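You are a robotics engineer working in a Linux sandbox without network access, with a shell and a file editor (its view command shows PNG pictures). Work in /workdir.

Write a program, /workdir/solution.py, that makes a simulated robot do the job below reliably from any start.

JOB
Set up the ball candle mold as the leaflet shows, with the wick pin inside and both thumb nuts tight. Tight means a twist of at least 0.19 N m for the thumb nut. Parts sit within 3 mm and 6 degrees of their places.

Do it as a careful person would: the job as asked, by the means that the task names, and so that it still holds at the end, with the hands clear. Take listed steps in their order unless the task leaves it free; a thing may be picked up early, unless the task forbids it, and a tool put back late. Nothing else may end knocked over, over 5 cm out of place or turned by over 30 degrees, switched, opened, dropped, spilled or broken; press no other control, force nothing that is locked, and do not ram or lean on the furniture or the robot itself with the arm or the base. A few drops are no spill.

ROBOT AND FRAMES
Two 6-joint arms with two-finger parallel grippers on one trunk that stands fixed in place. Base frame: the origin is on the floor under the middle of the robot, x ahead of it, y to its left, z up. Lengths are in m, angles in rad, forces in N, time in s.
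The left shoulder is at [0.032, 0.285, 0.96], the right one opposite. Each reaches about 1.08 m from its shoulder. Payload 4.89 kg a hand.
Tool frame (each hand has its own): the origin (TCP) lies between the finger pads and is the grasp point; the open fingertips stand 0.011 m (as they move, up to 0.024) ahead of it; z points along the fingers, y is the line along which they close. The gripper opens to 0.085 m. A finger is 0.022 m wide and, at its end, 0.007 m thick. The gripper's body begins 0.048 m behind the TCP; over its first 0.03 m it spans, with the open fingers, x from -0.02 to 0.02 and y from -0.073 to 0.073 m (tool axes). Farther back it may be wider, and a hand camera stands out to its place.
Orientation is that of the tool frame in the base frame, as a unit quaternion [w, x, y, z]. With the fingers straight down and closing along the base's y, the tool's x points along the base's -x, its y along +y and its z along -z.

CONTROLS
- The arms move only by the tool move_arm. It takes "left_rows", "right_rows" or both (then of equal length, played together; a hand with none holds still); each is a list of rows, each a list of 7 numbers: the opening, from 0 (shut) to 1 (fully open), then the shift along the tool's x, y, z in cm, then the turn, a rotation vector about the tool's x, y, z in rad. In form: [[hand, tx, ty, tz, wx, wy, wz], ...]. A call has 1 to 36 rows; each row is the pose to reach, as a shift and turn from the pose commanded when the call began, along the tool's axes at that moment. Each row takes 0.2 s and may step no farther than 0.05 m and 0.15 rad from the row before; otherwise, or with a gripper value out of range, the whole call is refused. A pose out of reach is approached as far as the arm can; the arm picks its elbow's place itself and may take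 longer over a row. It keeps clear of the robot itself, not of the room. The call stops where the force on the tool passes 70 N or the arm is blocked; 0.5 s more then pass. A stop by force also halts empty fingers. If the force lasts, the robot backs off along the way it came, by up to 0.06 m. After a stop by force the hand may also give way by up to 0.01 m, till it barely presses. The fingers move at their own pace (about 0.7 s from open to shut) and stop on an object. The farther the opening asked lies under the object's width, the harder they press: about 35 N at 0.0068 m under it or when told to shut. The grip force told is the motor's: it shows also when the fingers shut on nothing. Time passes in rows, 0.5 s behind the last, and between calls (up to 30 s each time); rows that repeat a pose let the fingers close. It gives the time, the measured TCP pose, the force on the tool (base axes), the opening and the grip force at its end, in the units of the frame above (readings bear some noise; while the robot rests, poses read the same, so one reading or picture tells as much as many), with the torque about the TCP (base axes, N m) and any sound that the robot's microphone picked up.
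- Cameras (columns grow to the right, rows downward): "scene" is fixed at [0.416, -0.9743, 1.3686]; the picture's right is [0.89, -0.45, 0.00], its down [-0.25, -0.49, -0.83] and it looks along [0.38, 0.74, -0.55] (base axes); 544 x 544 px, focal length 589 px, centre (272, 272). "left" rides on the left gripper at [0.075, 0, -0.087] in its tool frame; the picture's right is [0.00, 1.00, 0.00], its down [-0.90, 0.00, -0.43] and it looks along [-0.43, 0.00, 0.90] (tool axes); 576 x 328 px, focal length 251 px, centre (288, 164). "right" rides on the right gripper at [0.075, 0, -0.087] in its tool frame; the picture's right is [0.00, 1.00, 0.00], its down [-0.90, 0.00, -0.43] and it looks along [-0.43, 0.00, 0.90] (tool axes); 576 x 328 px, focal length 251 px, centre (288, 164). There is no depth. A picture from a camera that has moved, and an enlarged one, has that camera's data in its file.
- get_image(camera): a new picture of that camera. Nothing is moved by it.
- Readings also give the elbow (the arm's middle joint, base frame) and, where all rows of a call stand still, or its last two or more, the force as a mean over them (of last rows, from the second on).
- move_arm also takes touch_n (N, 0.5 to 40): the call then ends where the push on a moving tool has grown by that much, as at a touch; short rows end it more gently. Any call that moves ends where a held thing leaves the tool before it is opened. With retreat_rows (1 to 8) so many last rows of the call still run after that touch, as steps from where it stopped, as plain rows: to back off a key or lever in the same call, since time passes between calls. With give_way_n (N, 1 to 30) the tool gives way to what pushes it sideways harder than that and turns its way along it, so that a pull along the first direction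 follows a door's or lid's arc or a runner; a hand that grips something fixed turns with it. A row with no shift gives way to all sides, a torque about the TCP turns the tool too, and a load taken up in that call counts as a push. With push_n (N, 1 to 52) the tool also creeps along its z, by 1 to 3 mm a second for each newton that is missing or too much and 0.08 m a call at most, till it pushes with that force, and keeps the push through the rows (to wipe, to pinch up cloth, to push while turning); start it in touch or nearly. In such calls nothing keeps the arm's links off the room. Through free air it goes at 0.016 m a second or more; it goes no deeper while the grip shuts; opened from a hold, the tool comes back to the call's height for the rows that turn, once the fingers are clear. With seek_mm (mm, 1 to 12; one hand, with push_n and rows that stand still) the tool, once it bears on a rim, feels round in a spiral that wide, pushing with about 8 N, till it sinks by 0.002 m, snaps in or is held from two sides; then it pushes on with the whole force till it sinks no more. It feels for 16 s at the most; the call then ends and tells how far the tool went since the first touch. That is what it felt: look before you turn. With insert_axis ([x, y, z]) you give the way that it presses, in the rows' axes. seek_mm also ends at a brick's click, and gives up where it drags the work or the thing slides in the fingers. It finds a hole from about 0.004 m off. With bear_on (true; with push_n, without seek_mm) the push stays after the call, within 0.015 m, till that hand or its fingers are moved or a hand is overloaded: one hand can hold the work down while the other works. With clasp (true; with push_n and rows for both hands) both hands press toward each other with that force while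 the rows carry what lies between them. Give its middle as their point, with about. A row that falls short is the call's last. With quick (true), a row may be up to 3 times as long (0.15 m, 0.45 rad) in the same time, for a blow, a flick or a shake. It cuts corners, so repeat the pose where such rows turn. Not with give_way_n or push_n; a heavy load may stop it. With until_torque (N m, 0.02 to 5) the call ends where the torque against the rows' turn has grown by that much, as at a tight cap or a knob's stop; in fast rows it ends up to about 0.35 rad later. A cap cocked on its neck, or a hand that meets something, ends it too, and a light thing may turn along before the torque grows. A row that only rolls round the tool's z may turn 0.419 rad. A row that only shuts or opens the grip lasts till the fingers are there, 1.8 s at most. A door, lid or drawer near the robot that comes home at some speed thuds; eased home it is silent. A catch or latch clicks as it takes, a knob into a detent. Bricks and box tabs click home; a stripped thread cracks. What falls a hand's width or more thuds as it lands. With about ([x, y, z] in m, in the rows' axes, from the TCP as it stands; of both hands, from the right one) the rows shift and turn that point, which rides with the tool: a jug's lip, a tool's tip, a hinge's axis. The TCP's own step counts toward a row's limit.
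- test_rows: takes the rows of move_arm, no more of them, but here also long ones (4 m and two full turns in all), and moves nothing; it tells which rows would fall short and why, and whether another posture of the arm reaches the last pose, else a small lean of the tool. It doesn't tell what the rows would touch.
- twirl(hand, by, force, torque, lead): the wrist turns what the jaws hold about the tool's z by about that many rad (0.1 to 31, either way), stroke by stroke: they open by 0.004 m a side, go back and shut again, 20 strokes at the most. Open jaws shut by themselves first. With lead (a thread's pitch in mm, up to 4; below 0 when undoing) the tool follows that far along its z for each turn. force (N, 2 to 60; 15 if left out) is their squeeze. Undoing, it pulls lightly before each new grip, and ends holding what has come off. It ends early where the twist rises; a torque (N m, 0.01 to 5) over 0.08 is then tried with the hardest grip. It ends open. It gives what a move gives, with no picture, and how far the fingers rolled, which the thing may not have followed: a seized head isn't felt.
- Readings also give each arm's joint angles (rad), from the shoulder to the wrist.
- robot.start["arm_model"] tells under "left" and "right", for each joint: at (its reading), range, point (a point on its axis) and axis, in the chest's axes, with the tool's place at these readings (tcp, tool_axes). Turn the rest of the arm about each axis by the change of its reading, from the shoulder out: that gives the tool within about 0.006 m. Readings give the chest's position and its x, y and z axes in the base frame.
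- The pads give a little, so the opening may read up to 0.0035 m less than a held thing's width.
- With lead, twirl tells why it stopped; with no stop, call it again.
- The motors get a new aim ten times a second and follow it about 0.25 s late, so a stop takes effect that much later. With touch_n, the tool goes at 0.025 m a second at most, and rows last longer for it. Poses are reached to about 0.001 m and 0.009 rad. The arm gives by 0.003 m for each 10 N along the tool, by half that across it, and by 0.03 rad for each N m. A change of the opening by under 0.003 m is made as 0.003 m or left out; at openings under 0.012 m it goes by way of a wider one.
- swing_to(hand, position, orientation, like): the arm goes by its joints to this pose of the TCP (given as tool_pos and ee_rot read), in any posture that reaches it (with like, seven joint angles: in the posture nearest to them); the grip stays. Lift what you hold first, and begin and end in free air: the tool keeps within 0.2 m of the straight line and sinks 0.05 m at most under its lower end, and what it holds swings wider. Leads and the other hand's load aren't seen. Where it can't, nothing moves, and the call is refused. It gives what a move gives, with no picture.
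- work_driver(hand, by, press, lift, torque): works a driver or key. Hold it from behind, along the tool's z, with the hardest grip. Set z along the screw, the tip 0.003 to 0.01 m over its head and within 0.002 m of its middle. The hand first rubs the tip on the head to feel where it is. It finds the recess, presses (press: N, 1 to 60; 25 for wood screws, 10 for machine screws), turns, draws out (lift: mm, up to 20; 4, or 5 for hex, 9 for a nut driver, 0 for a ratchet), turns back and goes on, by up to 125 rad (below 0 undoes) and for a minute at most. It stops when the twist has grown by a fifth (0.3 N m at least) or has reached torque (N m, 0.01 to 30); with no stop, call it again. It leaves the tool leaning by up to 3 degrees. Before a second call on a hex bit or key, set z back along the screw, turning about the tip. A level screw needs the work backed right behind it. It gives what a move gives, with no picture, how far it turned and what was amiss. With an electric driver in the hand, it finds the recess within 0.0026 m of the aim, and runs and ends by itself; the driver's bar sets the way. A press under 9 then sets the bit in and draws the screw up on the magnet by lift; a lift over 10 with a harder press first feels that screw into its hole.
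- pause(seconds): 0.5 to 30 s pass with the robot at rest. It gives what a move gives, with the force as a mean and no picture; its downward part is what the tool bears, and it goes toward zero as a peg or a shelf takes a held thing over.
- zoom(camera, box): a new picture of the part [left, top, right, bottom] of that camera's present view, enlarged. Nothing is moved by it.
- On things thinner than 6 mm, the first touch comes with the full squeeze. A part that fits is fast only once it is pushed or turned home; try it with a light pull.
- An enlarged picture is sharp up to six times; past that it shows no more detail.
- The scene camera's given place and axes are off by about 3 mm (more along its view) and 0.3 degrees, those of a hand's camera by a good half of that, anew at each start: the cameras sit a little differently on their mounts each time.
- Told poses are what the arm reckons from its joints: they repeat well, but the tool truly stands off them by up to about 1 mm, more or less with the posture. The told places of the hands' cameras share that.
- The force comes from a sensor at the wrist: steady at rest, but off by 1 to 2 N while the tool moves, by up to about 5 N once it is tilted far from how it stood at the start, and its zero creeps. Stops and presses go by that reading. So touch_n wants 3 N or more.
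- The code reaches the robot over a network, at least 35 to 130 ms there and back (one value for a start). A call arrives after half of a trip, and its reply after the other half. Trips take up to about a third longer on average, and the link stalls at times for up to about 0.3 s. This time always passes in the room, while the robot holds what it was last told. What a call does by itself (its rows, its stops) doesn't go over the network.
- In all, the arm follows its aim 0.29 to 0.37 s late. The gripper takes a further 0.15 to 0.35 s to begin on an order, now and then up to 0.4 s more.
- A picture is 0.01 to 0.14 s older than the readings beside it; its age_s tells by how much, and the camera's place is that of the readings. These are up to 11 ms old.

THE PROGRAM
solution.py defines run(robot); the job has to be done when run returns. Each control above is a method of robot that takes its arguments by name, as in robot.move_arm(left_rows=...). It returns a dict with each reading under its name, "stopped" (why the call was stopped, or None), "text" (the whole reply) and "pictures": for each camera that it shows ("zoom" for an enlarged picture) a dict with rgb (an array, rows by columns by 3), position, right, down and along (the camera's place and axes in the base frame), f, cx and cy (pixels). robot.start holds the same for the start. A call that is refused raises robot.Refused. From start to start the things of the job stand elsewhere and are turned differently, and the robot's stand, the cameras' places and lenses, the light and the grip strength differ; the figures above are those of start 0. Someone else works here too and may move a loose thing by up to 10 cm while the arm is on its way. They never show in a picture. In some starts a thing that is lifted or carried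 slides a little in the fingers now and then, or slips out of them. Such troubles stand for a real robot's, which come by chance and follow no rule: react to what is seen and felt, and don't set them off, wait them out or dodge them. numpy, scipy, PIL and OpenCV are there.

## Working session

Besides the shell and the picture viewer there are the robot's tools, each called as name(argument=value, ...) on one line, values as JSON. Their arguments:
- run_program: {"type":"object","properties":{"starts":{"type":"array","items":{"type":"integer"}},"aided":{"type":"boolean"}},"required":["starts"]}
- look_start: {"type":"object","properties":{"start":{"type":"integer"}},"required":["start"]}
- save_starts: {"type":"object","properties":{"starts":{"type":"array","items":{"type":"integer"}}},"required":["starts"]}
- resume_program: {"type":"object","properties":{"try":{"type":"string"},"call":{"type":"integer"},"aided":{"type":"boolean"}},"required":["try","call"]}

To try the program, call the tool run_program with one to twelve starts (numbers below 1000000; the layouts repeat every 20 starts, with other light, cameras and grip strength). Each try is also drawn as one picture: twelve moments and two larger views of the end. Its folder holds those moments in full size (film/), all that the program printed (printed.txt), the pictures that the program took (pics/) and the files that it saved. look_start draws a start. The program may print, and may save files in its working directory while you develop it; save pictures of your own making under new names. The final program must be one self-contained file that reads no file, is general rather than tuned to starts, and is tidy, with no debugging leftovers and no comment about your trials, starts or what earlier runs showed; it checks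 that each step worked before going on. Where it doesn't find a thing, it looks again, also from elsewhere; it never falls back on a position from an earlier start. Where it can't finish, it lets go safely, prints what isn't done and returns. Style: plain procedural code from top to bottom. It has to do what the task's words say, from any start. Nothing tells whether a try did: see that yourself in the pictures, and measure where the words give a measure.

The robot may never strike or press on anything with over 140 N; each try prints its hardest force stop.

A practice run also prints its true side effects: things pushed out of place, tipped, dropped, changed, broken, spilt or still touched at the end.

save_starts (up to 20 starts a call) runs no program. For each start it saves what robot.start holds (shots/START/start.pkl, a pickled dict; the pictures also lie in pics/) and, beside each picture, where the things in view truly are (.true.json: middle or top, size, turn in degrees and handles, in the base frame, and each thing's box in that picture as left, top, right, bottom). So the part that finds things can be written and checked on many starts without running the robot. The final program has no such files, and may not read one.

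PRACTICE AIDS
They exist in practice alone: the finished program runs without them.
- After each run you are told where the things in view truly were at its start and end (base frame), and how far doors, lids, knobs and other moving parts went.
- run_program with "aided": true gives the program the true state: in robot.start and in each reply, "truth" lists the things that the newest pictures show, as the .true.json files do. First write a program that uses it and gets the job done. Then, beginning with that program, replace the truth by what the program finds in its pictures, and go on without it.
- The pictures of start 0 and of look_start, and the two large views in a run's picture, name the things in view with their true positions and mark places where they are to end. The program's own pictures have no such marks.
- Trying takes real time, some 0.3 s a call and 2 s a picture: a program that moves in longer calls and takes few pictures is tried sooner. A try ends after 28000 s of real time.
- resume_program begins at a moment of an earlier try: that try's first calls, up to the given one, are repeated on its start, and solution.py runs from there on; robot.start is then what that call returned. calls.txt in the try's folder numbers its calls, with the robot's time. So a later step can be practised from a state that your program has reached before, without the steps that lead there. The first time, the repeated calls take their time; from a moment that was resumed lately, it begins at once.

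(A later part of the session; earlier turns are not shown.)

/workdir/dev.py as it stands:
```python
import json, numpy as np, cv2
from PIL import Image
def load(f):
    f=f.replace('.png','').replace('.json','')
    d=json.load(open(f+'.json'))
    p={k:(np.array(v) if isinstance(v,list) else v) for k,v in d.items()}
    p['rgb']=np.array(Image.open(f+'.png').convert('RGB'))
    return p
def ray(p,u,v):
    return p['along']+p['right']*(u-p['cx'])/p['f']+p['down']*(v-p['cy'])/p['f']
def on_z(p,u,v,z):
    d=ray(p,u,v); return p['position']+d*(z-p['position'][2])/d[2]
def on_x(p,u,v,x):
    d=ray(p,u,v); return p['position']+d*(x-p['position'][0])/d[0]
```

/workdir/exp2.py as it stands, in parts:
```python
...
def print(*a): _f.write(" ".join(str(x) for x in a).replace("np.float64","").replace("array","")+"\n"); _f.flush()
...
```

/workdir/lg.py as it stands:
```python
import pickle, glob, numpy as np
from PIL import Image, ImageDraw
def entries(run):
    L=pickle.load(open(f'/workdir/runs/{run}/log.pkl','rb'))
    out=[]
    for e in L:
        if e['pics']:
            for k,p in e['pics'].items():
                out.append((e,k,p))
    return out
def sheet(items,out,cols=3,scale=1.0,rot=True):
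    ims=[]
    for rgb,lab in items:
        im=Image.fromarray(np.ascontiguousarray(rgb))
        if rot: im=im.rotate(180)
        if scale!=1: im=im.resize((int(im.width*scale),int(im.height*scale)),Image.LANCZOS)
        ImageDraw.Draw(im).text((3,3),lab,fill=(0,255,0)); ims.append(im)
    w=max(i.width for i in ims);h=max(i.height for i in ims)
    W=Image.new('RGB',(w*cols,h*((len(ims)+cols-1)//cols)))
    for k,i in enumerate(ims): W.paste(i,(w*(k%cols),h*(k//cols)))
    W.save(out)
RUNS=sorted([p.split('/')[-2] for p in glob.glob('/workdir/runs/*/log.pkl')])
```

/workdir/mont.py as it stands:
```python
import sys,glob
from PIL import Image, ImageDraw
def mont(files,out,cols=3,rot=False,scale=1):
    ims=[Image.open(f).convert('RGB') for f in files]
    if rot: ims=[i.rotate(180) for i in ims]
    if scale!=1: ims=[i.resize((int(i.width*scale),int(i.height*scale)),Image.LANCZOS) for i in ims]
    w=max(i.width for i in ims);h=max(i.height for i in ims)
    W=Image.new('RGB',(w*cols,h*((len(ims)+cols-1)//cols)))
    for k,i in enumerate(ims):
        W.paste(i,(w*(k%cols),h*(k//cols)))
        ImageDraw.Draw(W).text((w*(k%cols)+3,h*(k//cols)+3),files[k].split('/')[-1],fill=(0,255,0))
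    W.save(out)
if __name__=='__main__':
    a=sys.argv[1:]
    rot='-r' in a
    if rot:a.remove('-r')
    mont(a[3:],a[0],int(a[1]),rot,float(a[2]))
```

View /workdir/pics/a.png

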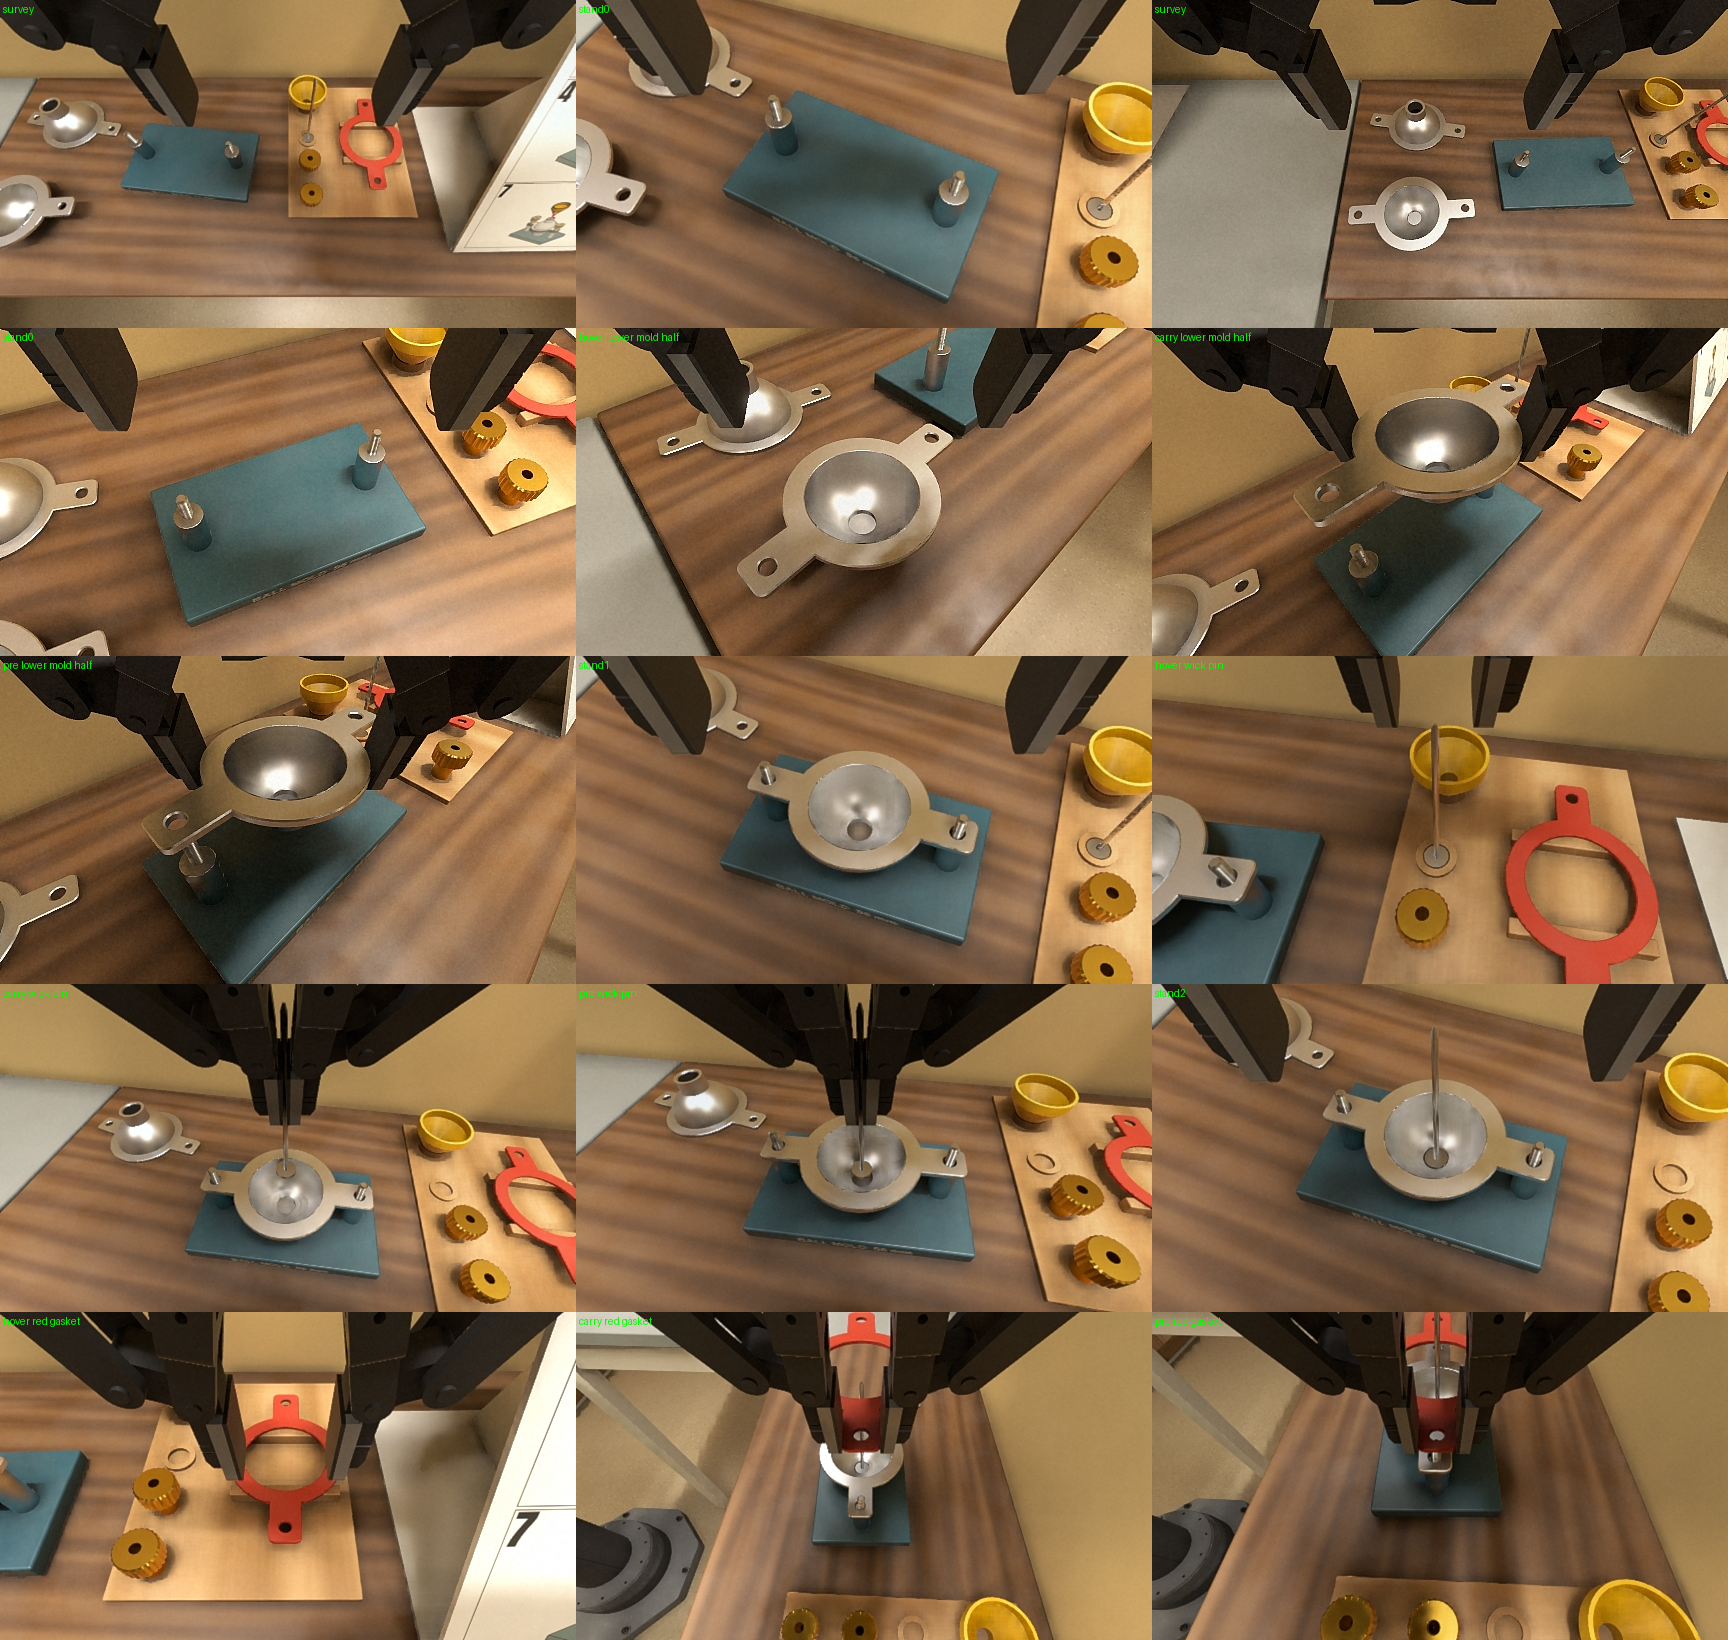

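View /workdir/pics/b.png

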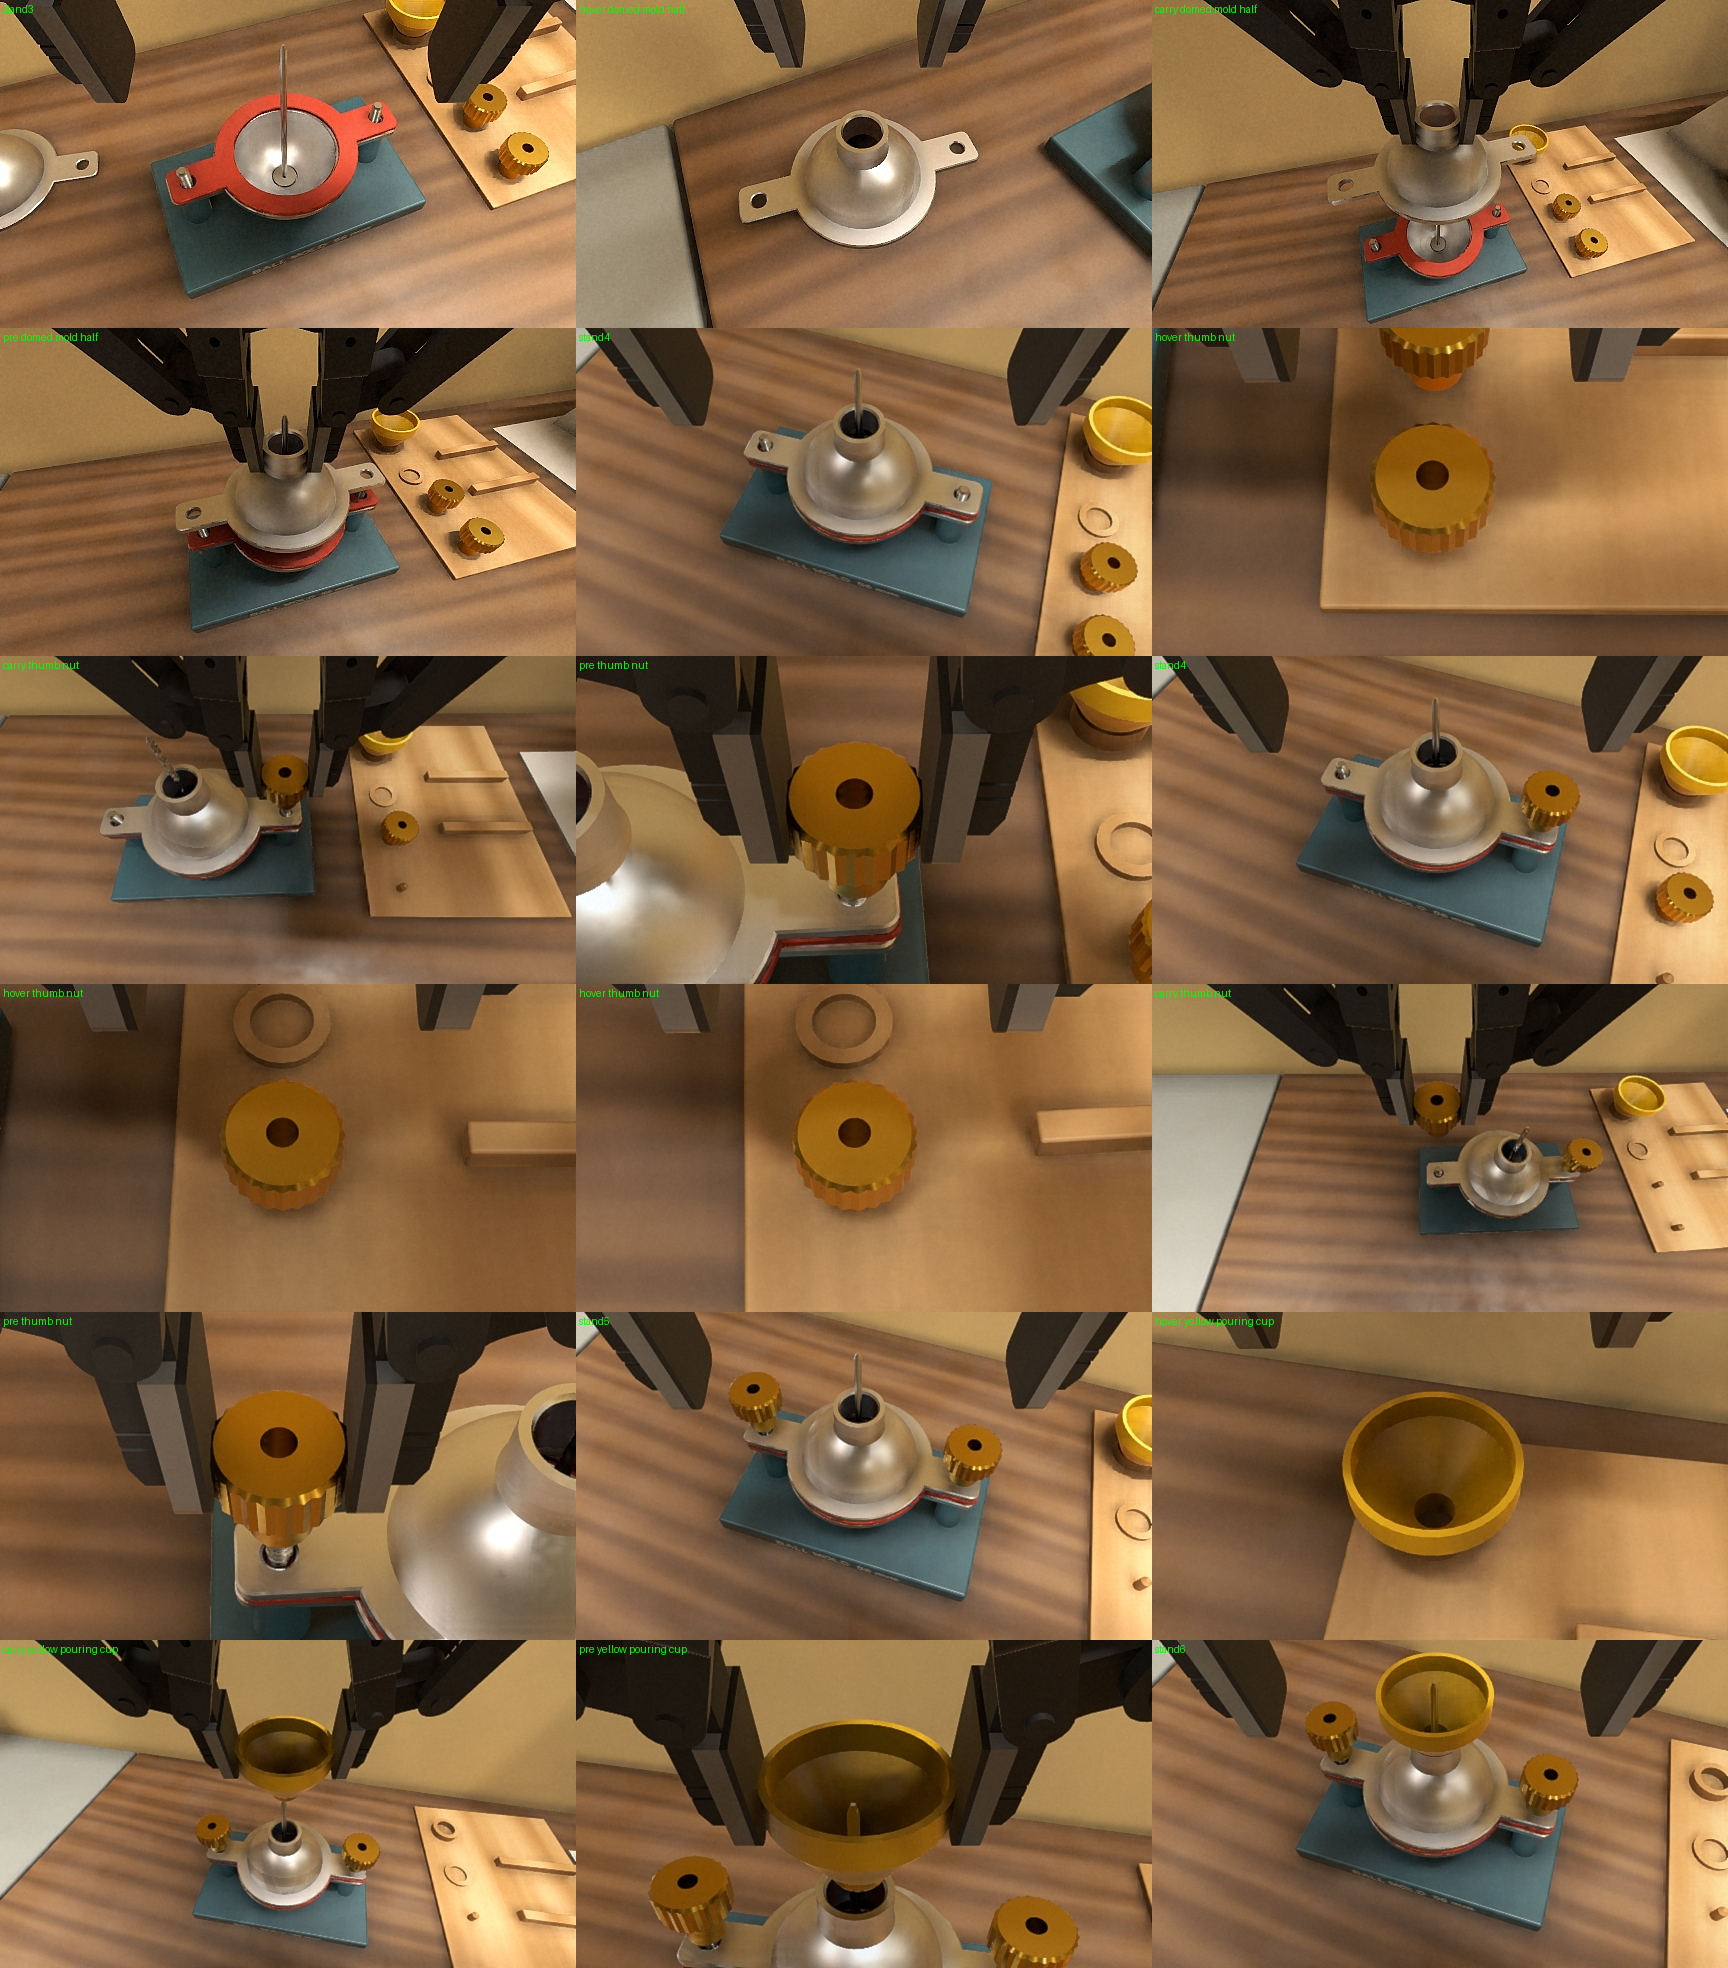

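```bash
cd /workdir && cat reach.py | head -40; python3 -c "
import pickle,glob,json,numpy as np,cv2
print(cv2.__version__, np.__version__)
s=pickle.load(open('shots/0/start.pkl','rb'))
print(s['arm_model']['right'])
S={}
for f in glob.glob('shots/*/pics/*true.json')+glob.glob('shots/*/*true.json'):
    d=json.load(open(f))
    for t in (d if isinstance(d,list) else d.get('things',[])):
        S.setdefault(t['name'],set()).add(tuple(t.get('size',[])))
for k,v in S.items(): print(k,len(v),list(v)[:3])
"; ls runs/010_start2 runs/010_start2/film; ls runs/002_start0/pics runs/003_start0/pics | grep png | tr '\n' ' '
```

```text
import json, numpy as np
def rmax(z): return np.hypot(np.sqrt(0.8172**2-(z+0.242-0.96)**2)+0.1,0.1333)
print([ (z,round(rmax(z),3)) for z in (0.76,0.8,0.82,0.86,0.9,0.95)])
L=np.array([0.06,0.42]);R=np.array([0.06,-0.42])
for s in range(20):
    T={}
    for c in ['scene','left','right']:
        for t in json.load(open(f'shots/{s}/pics/000_{c}.true.json'))['things']: T[t['name']]=t
    st=T['mold stand'];c=np.array(st['centre'][:2]);a=np.radians(st['yaw']);u=np.array([np.cos(a),np.sin(a)])*0.054
    n=lambda v:round(float(np.linalg.norm(v)),3)
    print(s,st['yaw'],'centre L,R',n(c-L),n(c-R),'Rstud R',n(c+u-R),'Lstud L,R',n(c-u-L),n(c-u-R),'dome',n(T['domed mold half']['centre'][:2]-L),'cup',n(T['yellow pouring cup']['centre'][:2]-R))
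4.12.0 2.3.5
{'at': [0.17837, 0.07732, 0.0, 1.88269, 1.96053, 1.57132, 0.1789], 'range': [[-2.96706, 2.96706], [-1.65806, 1.95477], [0.0, 0.0], [0.03491, 2.86234], [-1.15192, 4.76475], [-2.96706, 2.96706], [-3.05433, 3.05433]], 'point': [[0.06, -0.42, 0.0], [0.0355, -0.2842, 0.0], [0.0355, -0.2842, 0.0], [0.0911, -0.4073, 0.4237], [0.448, -0.3429, 0.275], [0.4255, -0.218, 0.275], [0.5239, -0.2003, 0.175]], 'axis': [[0.0, 0.0, 1.0], [-0.1774, 0.9841, 0.0], [0.0, 0.0, 0.0], [-0.1774, 0.9841, 0.0], [0.1774, -0.9841, 0.0], [-0.9841, -0.1774, -0.0004], [0.0005, -0.0005, -1.0]], 'slides': [False, False, False, False, False, False, False], 'tcp': [0.524, -0.2003, 0.033], 'tool_axes': [[-1.0, 0.0006, -0.0005], [0.0006, 1.0, -0.0005], [0.0005, -0.0005, -1.0]]}
mold stand 1 [(0.15, 0.09, 0.062)]
lower mold half 1 [(0.13, 0.078, 0.034)]
wick pin 1 [(0.014, 0.014, 0.108)]
red gasket 1 [(0.13, 0.078, 0.003)]
domed mold half 1 [(0.13, 0.078, 0.042)]
yellow pouring cup 1 [(0.048, 0.046, 0.035)]
thumb nut 1 [(0.025, 0.024, 0.026)]
wick bar 1 [(0.08, 0.016, 0.012)]
leaflet 1 [(0.42, 0.193, 0.265)]
parts board 1 [(0.147, 0.19, 0.016)]
red wick stopper 1 [(0.016, 0.016, 0.013)]
waxed wick 1 [(0.02, 0.02, 0.074)]
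runs/010_start2:
calls.txt
film
film.png
log.pkl
out.txt
pics
printed.txt
solution.py

runs/010_start2/film:
00_0s.png
01_16s.png
02_33s.png
03_52s.png
04_70s.png
05_89s.png
06_101s.png
07_122s.png
08_146s.png
09_175s.png
10_207s.png
11_240s.png
000_left.png 000_right.png 000_scene.png 002_right.png 003_zoom.png 004_zoom.png 005_zoom.png 006_zoom.png 007_zoom.png 008_zoom.png 009_zoom.png 013_right.png 014_left.png 015_zoom.png 016_zoom.png 000_left.png 000_right.png 000_scene.png 002_zoom.png 003_zoom.png 007_left.png 008_zoom.png 009_zoom.png 011_zoom.png 012_zoom.png 013_zoom.png 017_right.png 018_zoom.png 019_zoom.png 020_zoom.png 021_zoom.png 025_right.png 026_zoom.png 027_zoom.png 028_zoom.png 029_zoom.png 
```

```bash
cd /workdir && python3 mont.py -r pics/a.png 3 1 runs/002_start0/pics/00[3-9]_zoom.png runs/002_start0/pics/01[56]_zoom.png runs/003_start0/pics/00[2389]_zoom.png runs/003_start0/pics/01[189]_zoom.png runs/003_start0/pics/02[06]_zoom.png
```

```text
(no output)
```

View /workdir/pics/a.png

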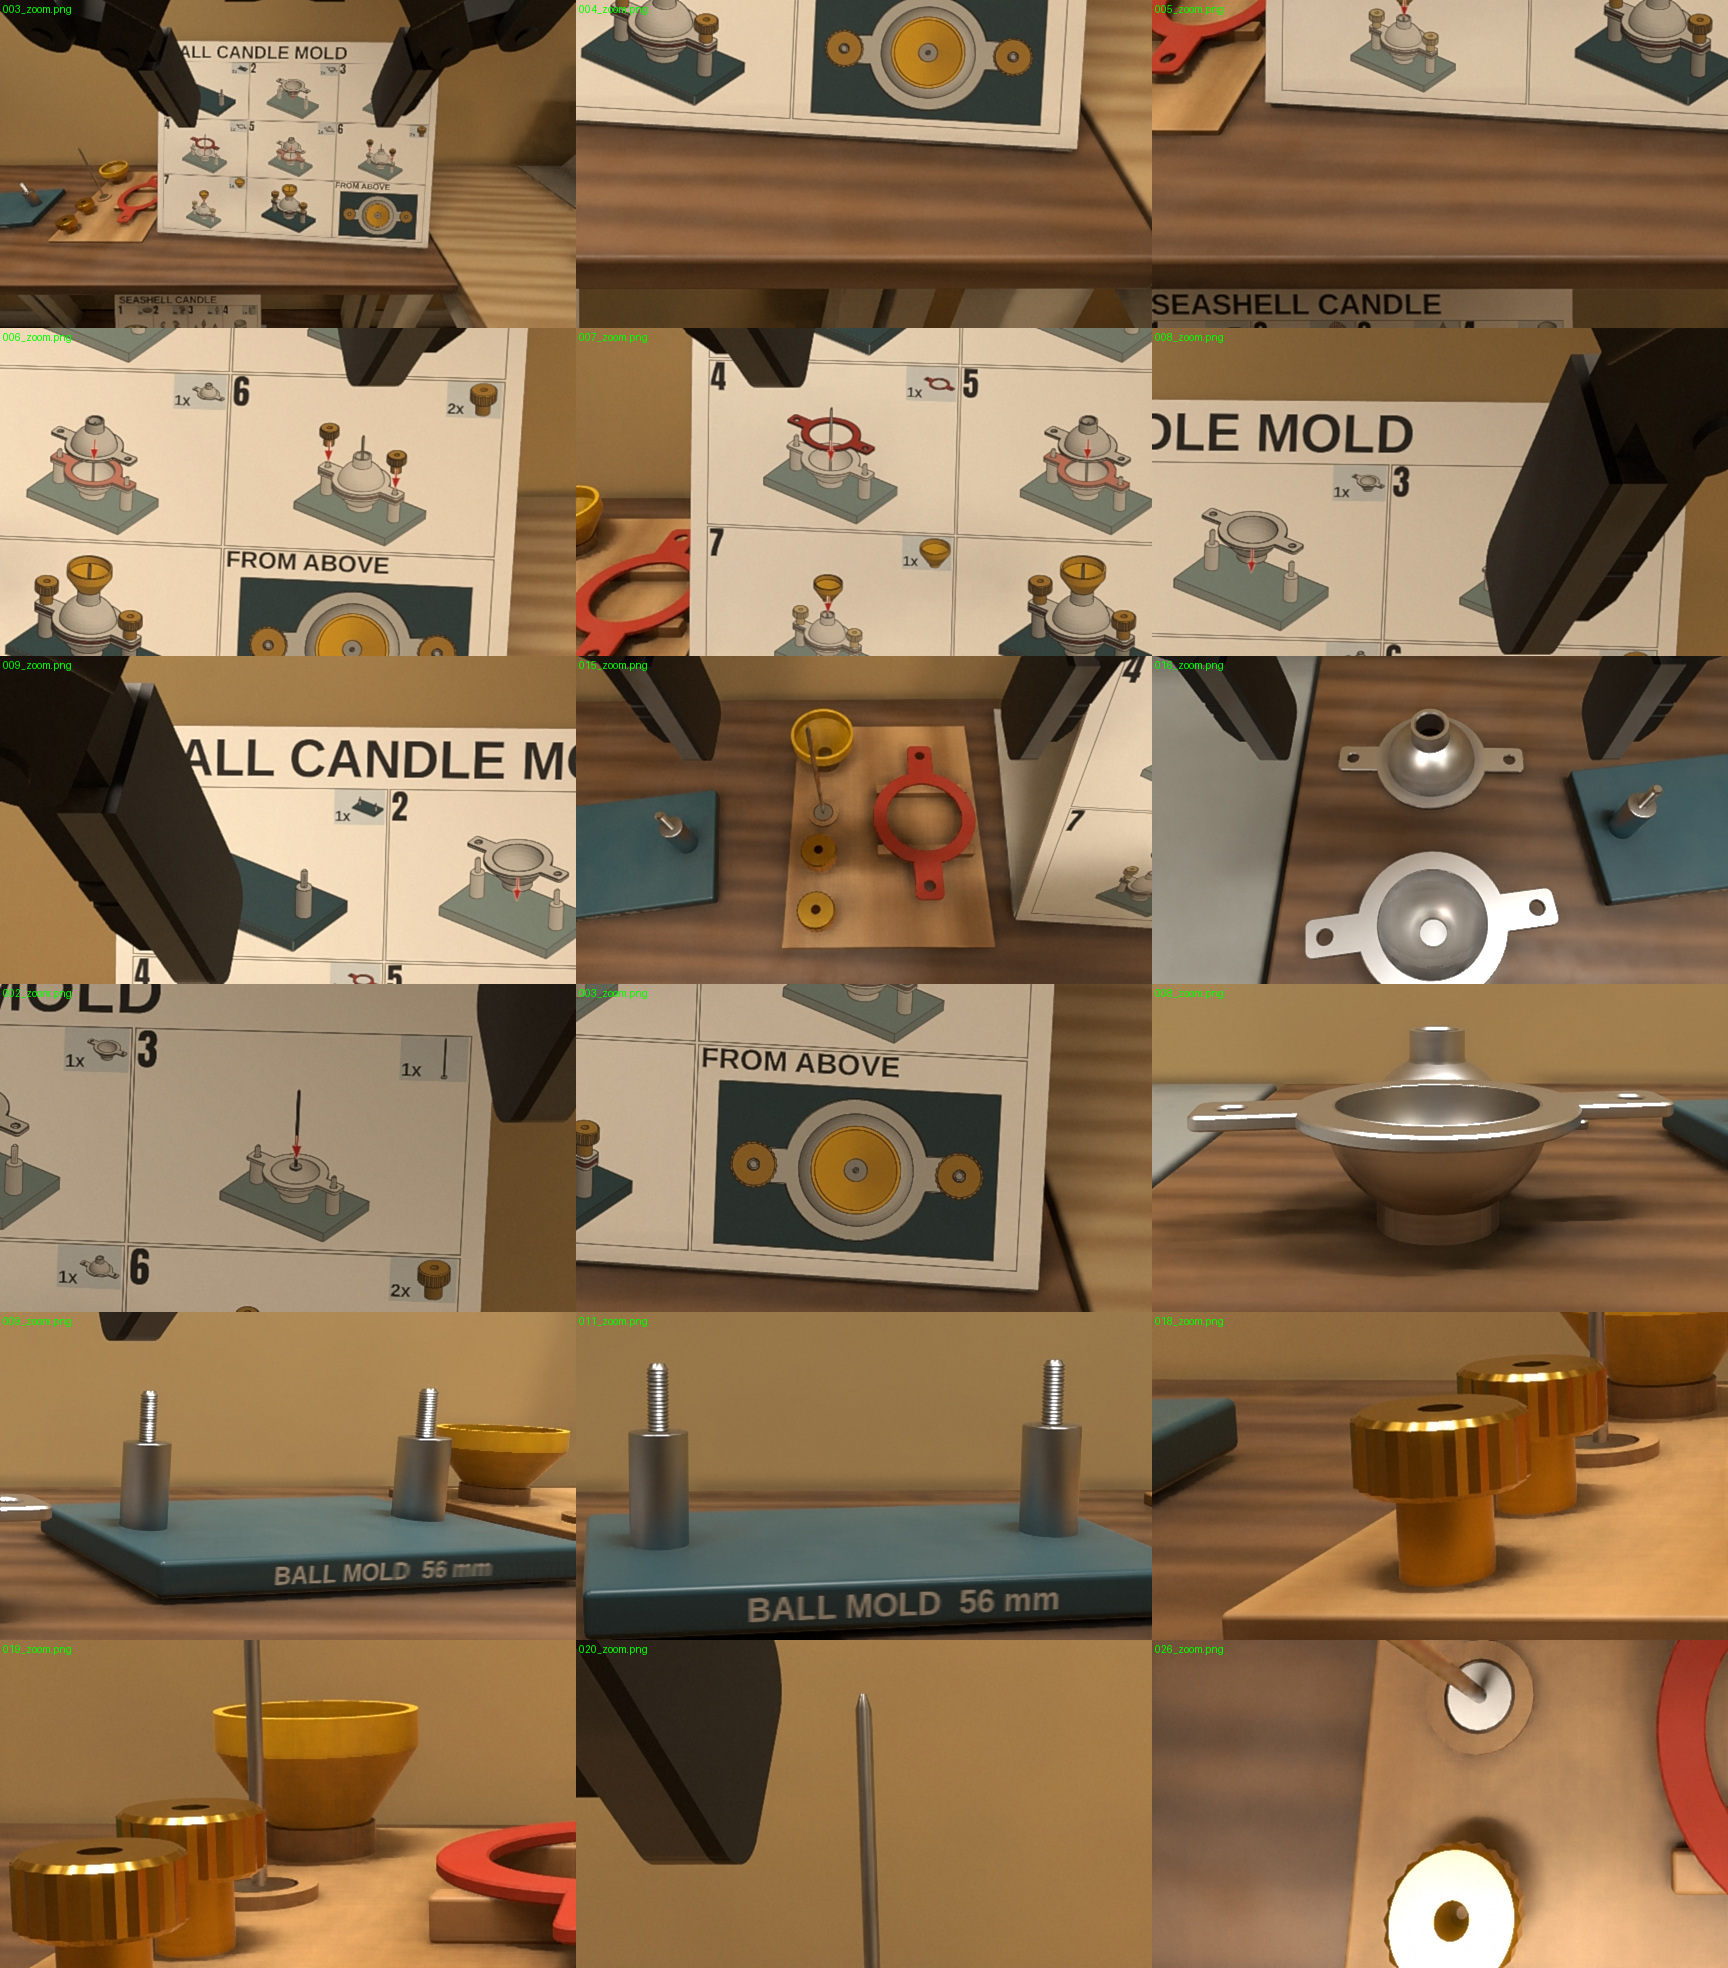

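```bash
mkdir -p /workdir/src && cd /workdir && cat > src/a_head.py <<'EOF'
"""Sets up the ball candle mold: lower half, wick pin, gasket, dome, two thumb nuts, pouring cup.

Parts are found by fitting their outlines to the hand cameras' pictures. Each is measured again in
the hand, lowered by touch and checked in its place; one that has moved or fallen is sought anew.
Poses are 4 x 4 matrices in the base frame. A part's own z axis points up as it sits in the mold.
"""
from types import SimpleNamespace

import cv2
import numpy as np
from scipy import ndimage
from scipy.spatial.transform import Rotation

MM = 0.001
BENCH = 0.74
UP = np.array([0.0, 0.0, 1.0])
RNG = np.random.default_rng(0)


# ---------------------------------------------------------------- poses

def pose(position=(0, 0, 0), turn=(0, 0, 0)):
    """The pose with that position and that rotation vector."""
    result = np.eye(4)
    result[:3, :3] = Rotation.from_rotvec(np.array(turn, float)).as_matrix()
    result[:3, 3] = position
    return result


def moved(old, shift=(0, 0, 0), turn=(0, 0, 0)):
    """A pose shifted, and turned about its own origin, along the base axes."""
    result = pose(turn=turn) @ old
    result[:3, 3] = old[:3, 3] + shift
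    return result


def to_base(frame, points):
    return points @ frame[:3, :3].T + frame[:3, 3]


def to_frame(frame, points):
    return (points - frame[:3, 3]) @ frame[:3, :3]


def unit(vectors):
    return vectors / (np.linalg.norm(vectors, axis=-1, keepdims=True) + 1e-12)


def turn_between(a, b):
    """The rotation vector, in base axes, that takes pose a to pose b."""
    return Rotation.from_matrix(b[:3, :3] @ a[:3, :3].T).as_rotvec()


def tilt_of(frame):
    return float(np.arccos(np.clip(frame[2, 2], -1, 1)))

EOF
cat > src/b_shapes.py <<'EOF'

# ---------------------------------------------------------------- shapes of the parts (mm)

def along(line, step):
    """Evenly spaced points on a polyline, and its direction at each."""
    line = np.array(line, float)
    run = np.append(0, np.cumsum(np.linalg.norm(np.diff(line, axis=0), axis=1)))
    count = max(1, round(run[-1] / step))
    at = (np.arange(count) + 0.5) * run[-1] / count
    points = np.stack([np.interp(at, run, column) for column in line.T], 1)
    return points, unit(np.diff(line, axis=0))[np.searchsorted(run, at) - 1]


def arc(radius, start=0, end=360, centre=(0, 0)):
    angles = np.radians(np.linspace(start, end, 73))
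    return [(centre[0] + radius * np.cos(a), centre[1] + radius * np.sin(a)) for a in angles]


def level(line, z):
    return [(x, y, z) for x, y in line]


def ring(radius, z, x=0):
    return level(arc(radius, centre=(x, 0)), z)


def within(polygon, u, v):
    """Which of the points (u, v) lie inside the polygon."""
    raster = np.zeros((1200, 1200), np.uint8)
    cv2.fillPoly(raster, [np.int32(np.round(np.array(polygon) * 5) + 600)], 1)
    return raster[np.int32(np.round(v * 5)) + 600, np.int32(np.round(u * 5)) + 600] > 0


def shape(edges, lathes=(), slabs=(), step=2.0, colour=None, round_=False):
    """A part's model from its sharp edges, its turned bodies (x, profile, outlined stretch of the
    profile) and its flat bodies (outline, holes, bottom, top)."""
    points, tangents = map(np.vstack, zip(*[along(edge, step) for edge in edges]))
    walls = [np.zeros((0, 5))]
    for x, profile, outlined in lathes:
        for stretch in outlined:
            spots, ways = along(stretch, step)
            walls.append(np.column_stack([np.full(len(spots), x), spots, ways]))
    walls = np.vstack(walls)
    low = np.minimum(points.min(0), 0) - 3
    high = np.maximum(points.max(0), walls[:, 2].max(initial=0) * UP) + 3
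    gx, gy, gz = np.meshgrid(*[np.arange(a, b, 0.5) for a, b in zip(low, high)], indexing="ij", sparse=True)
    solid = np.zeros((gx.size, gy.size, gz.size), bool)
    for x, profile, _ in lathes:
        solid |= within(profile, np.minimum(np.hypot(gx - x, gy), 100), gz)
    for outline, holes, bottom, top in slabs:
        face = within(outline, gx, gy)
        for hole in holes:
            face &= ~within(hole, gx, gy)
        solid |= face & (gz >= bottom) & (gz <= top)
    core = ndimage.binary_erosion(solid)
    skin = np.argwhere(solid & ~core) * 0.5 + low
    skin = skin[np.unique(np.floor(skin / (2 * step)), axis=0, return_index=True)[1]]
    return SimpleNamespace(points=points * MM, tangents=tangents, walls=walls * [MM, MM, MM, 1, 1], core=core,
                           low=low * MM, high=high * MM, middle=(low + high) / 2 * MM, colour=colour, round=round_,
                           skin=np.vstack([skin, points]) * MM)


STUD_X = 54.5
EAR = arc(39, 15, 165) + [(-65, 10), (-65, -10)] + arc(39, 195, 345) + [(65, -10), (65, 10)]
FLANGE = EAR + EAR[:1]
HOLES = [arc(4.3, centre=(-STUD_X, 0)), arc(4.3, centre=(STUD_X, 0))]
PLATE = [(-75, -45), (75, -45), (75, 45), (-75, 45), (-75, -45)]
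POST = [(0, 12), (8.5, 12), (8.5, 44), (3, 44), (3, 61), (2.1, 62), (0, 62)]
BOWL = [(0, 0), (17, 0), *arc(31, -57, -7, (0, 34)), (31, 34), *arc(28, 0, -74, (0, 34)), (7.8, 3), (0, 3)]
DOME = [(31, 0), *arc(31, 7, 67), (12, 42), (9, 42), *arc(28, 71, 0)]
PIN = [(0, 0), (7, 0), (7, 2.5), (1.5, 2.5), (1.5, 105), (0.6, 108), (0, 108)]
NUT = [(3.2, 0), (7, 0), (7, 14), (12.3, 14), (12.3, 25), (11.3, 26), (3.2, 26)]
CUP = [(6, 0), (8.5, 0), (8.5, 8), (12, 8), (23.5, 26), (23.5, 35), (21, 35), (21, 26), (6, 8)]


def make_shapes():
    studs = (-STUD_X, STUD_X)
    return {
        "stand": shape([level(PLATE, 12), level(PLATE, 0)] + [ring(8.5, 44, x) for x in studs],
                       [(x, POST, [POST[1:3], POST[3:5]]) for x in studs], [(PLATE, [], 0, 12)], 2.5, "teal"),
        "lower half": shape([level(FLANGE, 34), level(FLANGE, 30), ring(28, 34), ring(7.8, 7), ring(17, 0)]
                            + [level(hole, 34) for hole in HOLES] + [level(hole, 30) for hole in HOLES],
                            [(0, BOWL, [BOWL[1:75]])], [(FLANGE, HOLES + [arc(28)], 30, 34)], 2.5, "steel"),
        "wick pin": shape([ring(7, 0), ring(7, 2.5)], [(0, PIN, [PIN[3:6]])], [], 1.5, None, True),
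        "gasket": shape([level(line, z) for line in [FLANGE, arc(28)] + HOLES for z in (0, 3)],
                        [], [(FLANGE, HOLES + [arc(28)], 0, 3)], 2.5, "red"),
        "dome": shape([level(line, z) for line in [FLANGE] + HOLES for z in (0, 4)]
                      + [ring(30.7, 4), ring(12, 28.5), ring(12, 42), ring(9, 42), ring(28, 0)],
                      [(0, DOME, [DOME[1:75]])], [(FLANGE, HOLES + [arc(28)], 0, 4)], 2.5, "steel"),
        "nut": shape([ring(11.3, 26), ring(12.3, 25), ring(12.3, 14), ring(3.2, 26), ring(7, 0), ring(3.2, 0)],
                     [(0, NUT, [NUT[1:3], NUT[3:5]])], [], 1.0, "brass", True),
        "cup": shape([ring(23.5, 35), ring(21, 35), ring(23.5, 26), ring(21, 26), ring(6, 8), ring(8.5, 0), ring(6, 0)],
                     [(0, CUP, [CUP[1:3], CUP[3:6]])], [], 1.5, "yellow", True),
    }


def fingertip(width):
    """How far the fingertips stand ahead of the TCP at that opening."""
    return 0.024 - 0.05685 + np.sqrt(0.05715 ** 2 - (width / 2 - 0.0058) ** 2)


def in_fingers(points, width, margin):
    """Which points (tool frame) lie within the margin of the fingers, their links or the palm."""
    x, out = np.abs(points[..., 0]), np.abs(points[..., 1]) - width / 2
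    back = fingertip(width) - points[..., 2]
    finger = (x < 0.011 + margin) & (back > -margin) & (out > -min(margin, 0.002)) \
        & (out < 0.007 + 0.4 * back + margin) & (back < 0.05)
    links = (x < 0.02 + margin) & (back > 0.037 - margin) & (points[..., 2] > -0.08) \
        & (out > -min(margin, 0.002) - (back - 0.037) * (width / 0.085)) \
        & (out < 0.02 + 1.2 * (back - 0.037) + margin) & (np.abs(points[..., 1]) < 0.073 + margin)
    return finger | links

EOF
cat > src/c_vision.py <<'EOF'

# ---------------------------------------------------------------- seeing

def make_view(picture, tool, width, offset):
    """A picture with its camera's place (corrected by the offset, tool frame) and its gradients."""
    rgb = np.asarray(picture["rgb"], np.float32)
    smooth = np.log(cv2.GaussianBlur(rgb, (0, 0), 0.8) + 25)
    grey = smooth.mean(2, keepdims=True)
    layers = grey + 2.0 * (smooth - grey)
    camera = pose(np.array(picture["position"]) + tool[:3, :3] @ offset)
    camera[:3, :3] = np.column_stack([picture["right"], picture["down"], picture["along"]])
    return SimpleNamespace(rgb=rgb, camera=camera, eye=camera[:3, 3], f=picture["f"], tool=tool, width=width,
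                           centre=np.array([picture["cx"], picture["cy"]]) - 0.5, size=np.array(rgb.shape[1::-1]),
                           du=cv2.Scharr(layers, -1, 1, 0) / 32, dv=cv2.Scharr(layers, -1, 0, 1) / 32)


def project(view, points):
    local = to_frame(view.camera, points)
    return local[..., :2] / local[..., 2:] * view.f + view.centre


def unhidden(view, points, things):
    """Which points the camera sees, past the fingers and the things (shape, pose) in the way."""
    pixels = project(view, points)
    seen = ((pixels > 3) & (pixels < view.size - 4)).all(1)
    steps = np.cumsum(np.linspace(0.6, 3.0, 60)) * MM
    rays = points[:, None] + unit(view.eye - points)[:, None] * steps[:, None]
    for model, place in things:
        cells = np.int32((to_frame(place, rays) - model.low) / (0.5 * MM) + 0.5)
        seen &= ~model.core[tuple(np.clip(cells, 0, np.array(model.core.shape) - 1).T)].any(0)
    reach = np.minimum(np.linalg.norm(view.eye - points, axis=1), 0.16)[:, None] * np.linspace(0.3, 0.98, 40)
    rays = view.eye + unit(points - view.eye)[:, None] * reach[..., None]
    return seen & ~in_fingers(to_frame(view.tool, rays), view.width, 0.0005).any(1)


def outline(model, place, eye):
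    """Points on the sharp edges and on the outlines of round walls as seen from the eye, each with
    the normal of the plane through the eye that touches the edge there."""
    x, radius, z, way_r, way_z = model.walls.T
    ex, ey, ez = to_frame(place, eye)
    cosine = (radius + way_r / way_z * (ez - z)) / np.hypot(ex - x, ey)
    points, tangents = [model.points], [model.tangents]
    for side in (-1, 1):
        angle = np.arctan2(ey, ex - x) + side * np.arccos(np.clip(cosine, -1, 1))
        c, s, real = np.cos(angle), np.sin(angle), np.abs(cosine) < 0.95
        points.append(np.column_stack([x + radius * c, radius * s, z])[real])
        tangents.append(np.column_stack([way_r * c, way_r * s, way_z])[real])
    points = to_base(place, np.vstack(points))
    return points, unit(np.cross(np.vstack(tangents) @ place[:3, :3].T, points - eye))


def edge_matches(view, model, place, others, span):
    """For each visible outline point: how it shifts across its edge (m) with the pose, the offsets
    (m) and strengths of the best picture edges within the span, and the size of a pixel there."""
    points, normals = outline(model, place, view.eye)
    seen = unhidden(view, points, [(model, place)] + others)
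    points, normals = points[seen], normals[seen]
    if len(points) == 0:
        return np.zeros((0, 6)), np.zeros((0, 4)), np.zeros((0, 4)), np.zeros(0)
    across = normals @ view.camera[:3, :2]
    pixel = to_frame(view.camera, points)[:, 2] * np.linalg.norm(across, axis=1) / view.f
    across = unit(across)
    sideways = across[:, ::-1] * [1, -1]
    count = int(min(span / pixel.mean(), 60)) + 3
    spots = project(view, points)[:, None] + np.arange(-count, count + 1)[:, None] * across[:, None]
    du, dv = (sum(cv2.remap(layer, np.float32(spots + k * sideways[:, None]), None, cv2.INTER_LINEAR)
                  for k in (-1.2, 0, 1.2)) / 3 for layer in (view.du, view.dv))
    slope = [np.linalg.norm(du * way[:, None, :1] + dv * way[:, None, 1:], axis=2) for way in (across, sideways)]
    before, here, after = slope[0][:, :-2], slope[0][:, 1:-1], slope[0][:, 2:]
    clean = np.maximum(here - 2 * slope[1][:, 1:-1], 0) * ((here > before) & (here >= after))
    offsets = np.arange(1 - count, count) + (after - before) / (2 * np.maximum(2 * here - before - after, 1e-6))
    best = np.argsort(-clean, axis=1)[:, :4]
    strengths = np.take_along_axis(clean, best, 1)
    shifts = np.hstack([normals, np.cross(points - to_base(place, model.middle), normals)])
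    return shifts, np.take_along_axis(offsets, best, 1) * pixel[:, None], strengths ** 2 / (strengths ** 2 + 0.03 ** 2), pixel


def fit(views, model, guess, slack, others=(), tries=80):
    """The pose near the guess that lays the model's edges best on those of the pictures. Slack is how
    far it may be off: shift (m) and turn (rad) in base axes. Gives the pose, the share of its visible
    edges that were found, and their number."""
    slack = np.array(slack, float)
    place, gone = guess, np.zeros(6)
    size = np.linalg.norm(model.high - model.middle)
    span = 2 * slack[:3].max() + size * slack[3:].max() + MM
    for starts, spread in ((tries, 1.0), (tries // 2, 0.3), (1, 0.0)):
        found = [edge_matches(view, model, place, list(others), span * spread + MM) for view in views]
        shifts, offsets, strengths, pixel = map(np.concatenate, zip(*found))
        if len(shifts) < 15:
            return guess, 0.0, 0
        steps = RNG.normal(size=(starts, 6)) * slack * spread * np.linspace(0, 1, starts)[:, None]
        for blur in np.geomspace(max(span * spread / 4, 0.3 * MM), 0.15 * MM, 10):
            width = np.hypot(blur, 0.5 * pixel)[:, None]
            likely = strengths * np.exp(-0.5 * ((offsets - (steps @ shifts.T)[..., None]) / width) ** 2)
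            weight = 0.1 / (likely.sum(2) + 0.3) / width.T ** 2
            normal = (shifts.T * (weight * likely.sum(2))[:, None]) @ shifts + np.diag(slack ** -2)
            pull = (weight * (likely * offsets).sum(2)) @ shifts - gone / slack ** 2
            steps = np.linalg.solve(normal, pull[..., None])[..., 0]
        near = (strengths * np.exp(-0.25 * ((offsets - (steps @ shifts.T)[..., None]) / width) ** 2)).max(2)
        best = np.argmax(near.sum(1) - 2 * (((steps + gone) / slack) ** 2).sum(1))
        gone += steps[best]
        place = moved(place @ pose(model.middle), steps[best, :3], steps[best, 3:]) @ pose(-model.middle)
    return place, float(near[best].mean()), len(shifts)

EOF
cat > dv.py <<'EOF'
import numpy as np, cv2, pickle, time, glob
from lg import entries, sheet, RUNS
import dev
for f in ('a_head','b_shapes','c_vision'): exec(open(f'/workdir/src/{f}.py').read())
SH=make_shapes()
NAMES={'mold stand':'stand','lower mold half':'lower half','wick pin':'wick pin','red gasket':'gasket','domed mold half':'dome','thumb nut':'nut','yellow pouring cup':'cup'}
def tool_from_pic(p):
    y=np.array(p['right'],float); al=np.array(p['along'],float); dn=np.array(p['down'],float)
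    x=-0.902*dn-0.431*al; x=unit(x); z=np.cross(x,y)
    T=np.eye(4); T[:3,:3]=np.c_[x,y,z]; T[:3,3]=p['position']-T[:3,:3]@[0.075,0,-0.087]; return T
def tpose(t):
    return pose([*t['centre'][:2],t['foot_top_z'][0]],[0,0,np.radians(t['yaw'])])
def load_run(run,offs=None):
    L=pickle.load(open(f'/workdir/runs/{run}/log.pkl','rb')); out=[]; st={}
    for e in L:
        r=e['r']
        for h in ('left','right'):
            if h+'_ee_rot' in r:
                q=r[h+'_ee_rot']; T=pose(r[h+'_tool_pos']); T[:3,:3]=Rotation.from_quat([*q[1:],q[0]]).as_matrix(); st[h]=(T,r[h+'_opening'])
        if e['pics']:
            for k,p in e['pics'].items():
                if k=='scene': continue
                h=min(st,key=lambda h:np.linalg.norm(to_base(st[h][0],np.array([0.075,0,-0.087]))-p['position']))
                v=make_view(p,st[h][0],st[h][1],np.zeros(3) if offs is None else offs[h])
                v.hand=h; v.tag=e['tag']; v.n=e['n']; v.truth=[(NAMES[t['name']],tpose(t),t['tilt'],t) for t in e['truth'] if t['name'] in NAMES]
                out.append(v)
    return out
def draw(v,items,k=1,others=()):
    im=cv2.resize(np.uint8(v.rgb),None,fx=k,fy=k,interpolation=cv2.INTER_CUBIC)
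    for m,P in items:
        pts,_=outline(m,P,v.eye); s=unhidden(v,pts,list(items)+list(others))
        for u in project(v,pts[s]):
            x,y=(u+0.5)*k-0.5; cv2.circle(im,(int(x*16),int(y*16)),12,(0,255,0),-1,cv2.LINE_AA,4)
    return im
def fview(f,width=0.085):
    p=dev.load(f); return make_view(p,tool_from_pic(p),width,np.zeros(3))
EOF
cat > t1.py <<'EOF'
from dv import *
import json
T={}
for c in ('scene','left','right'):
    for t in json.load(open(f'shots/0/pics/000_{c}.true.json'))['things']:
        if t['name'] in NAMES: T.setdefault(NAMES[t['name']],{})[tuple(t['centre'])]=tpose(t)
T={k:list(v.values()) for k,v in T.items()}
items=[]
for f,names in [('003_start0/pics/008_zoom',['lower half','dome']),('003_start0/pics/011_zoom',['stand']),('003_start0/pics/018_zoom',['nut']),('003_start0/pics/019_zoom',['cup','gasket','wick pin'])]:
    v=fview('runs/'+f); it=[]
    for n in names:
        for P in T[n]:
            t0=time.time()
            Q,s,c=fit([v],SH[n],P,[.0015,.0015,.0015,.003,.003,.01],others=[(SH[k],p) for k in T for p in T[k] if p is not P])
            print(f,n,np.round((Q-P)[:3,3]*1000,1),round(s,2),c,round(time.time()-t0,2)); it.append((SH[n],Q))
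    items.append((draw(v,it,1.5),f))
sheet(items,'pics/a.png',2)
EOF
time python3 t1.py
```

```text
003_start0/pics/008_zoom lower half [-0.2  1.6 -1.9] 0.71 344 0.06
003_start0/pics/008_zoom dome [-0.2  1.7 -1.7] 0.27 194 0.05
003_start0/pics/011_zoom stand [ 1.9  2.  -0.5] 0.64 320 0.06
003_start0/pics/018_zoom nut [ 1.2 -0.   0.2] 0.61 216 0.04
003_start0/pics/018_zoom nut [ 1.7 -0.8  0.3] 0.64 248 0.05
003_start0/pics/019_zoom cup [-0.1 -0.8 -0.1] 0.64 289 0.06
003_start0/pics/019_zoom gasket [ 0.2 -0.3 -0. ] 0.59 109 0.03
003_start0/pics/019_zoom wick pin [ 0.2 -0.6  0.8] 0.6 92 0.02
real	0m1.985s
user	0m2.033s
sys	0m0.065s
```

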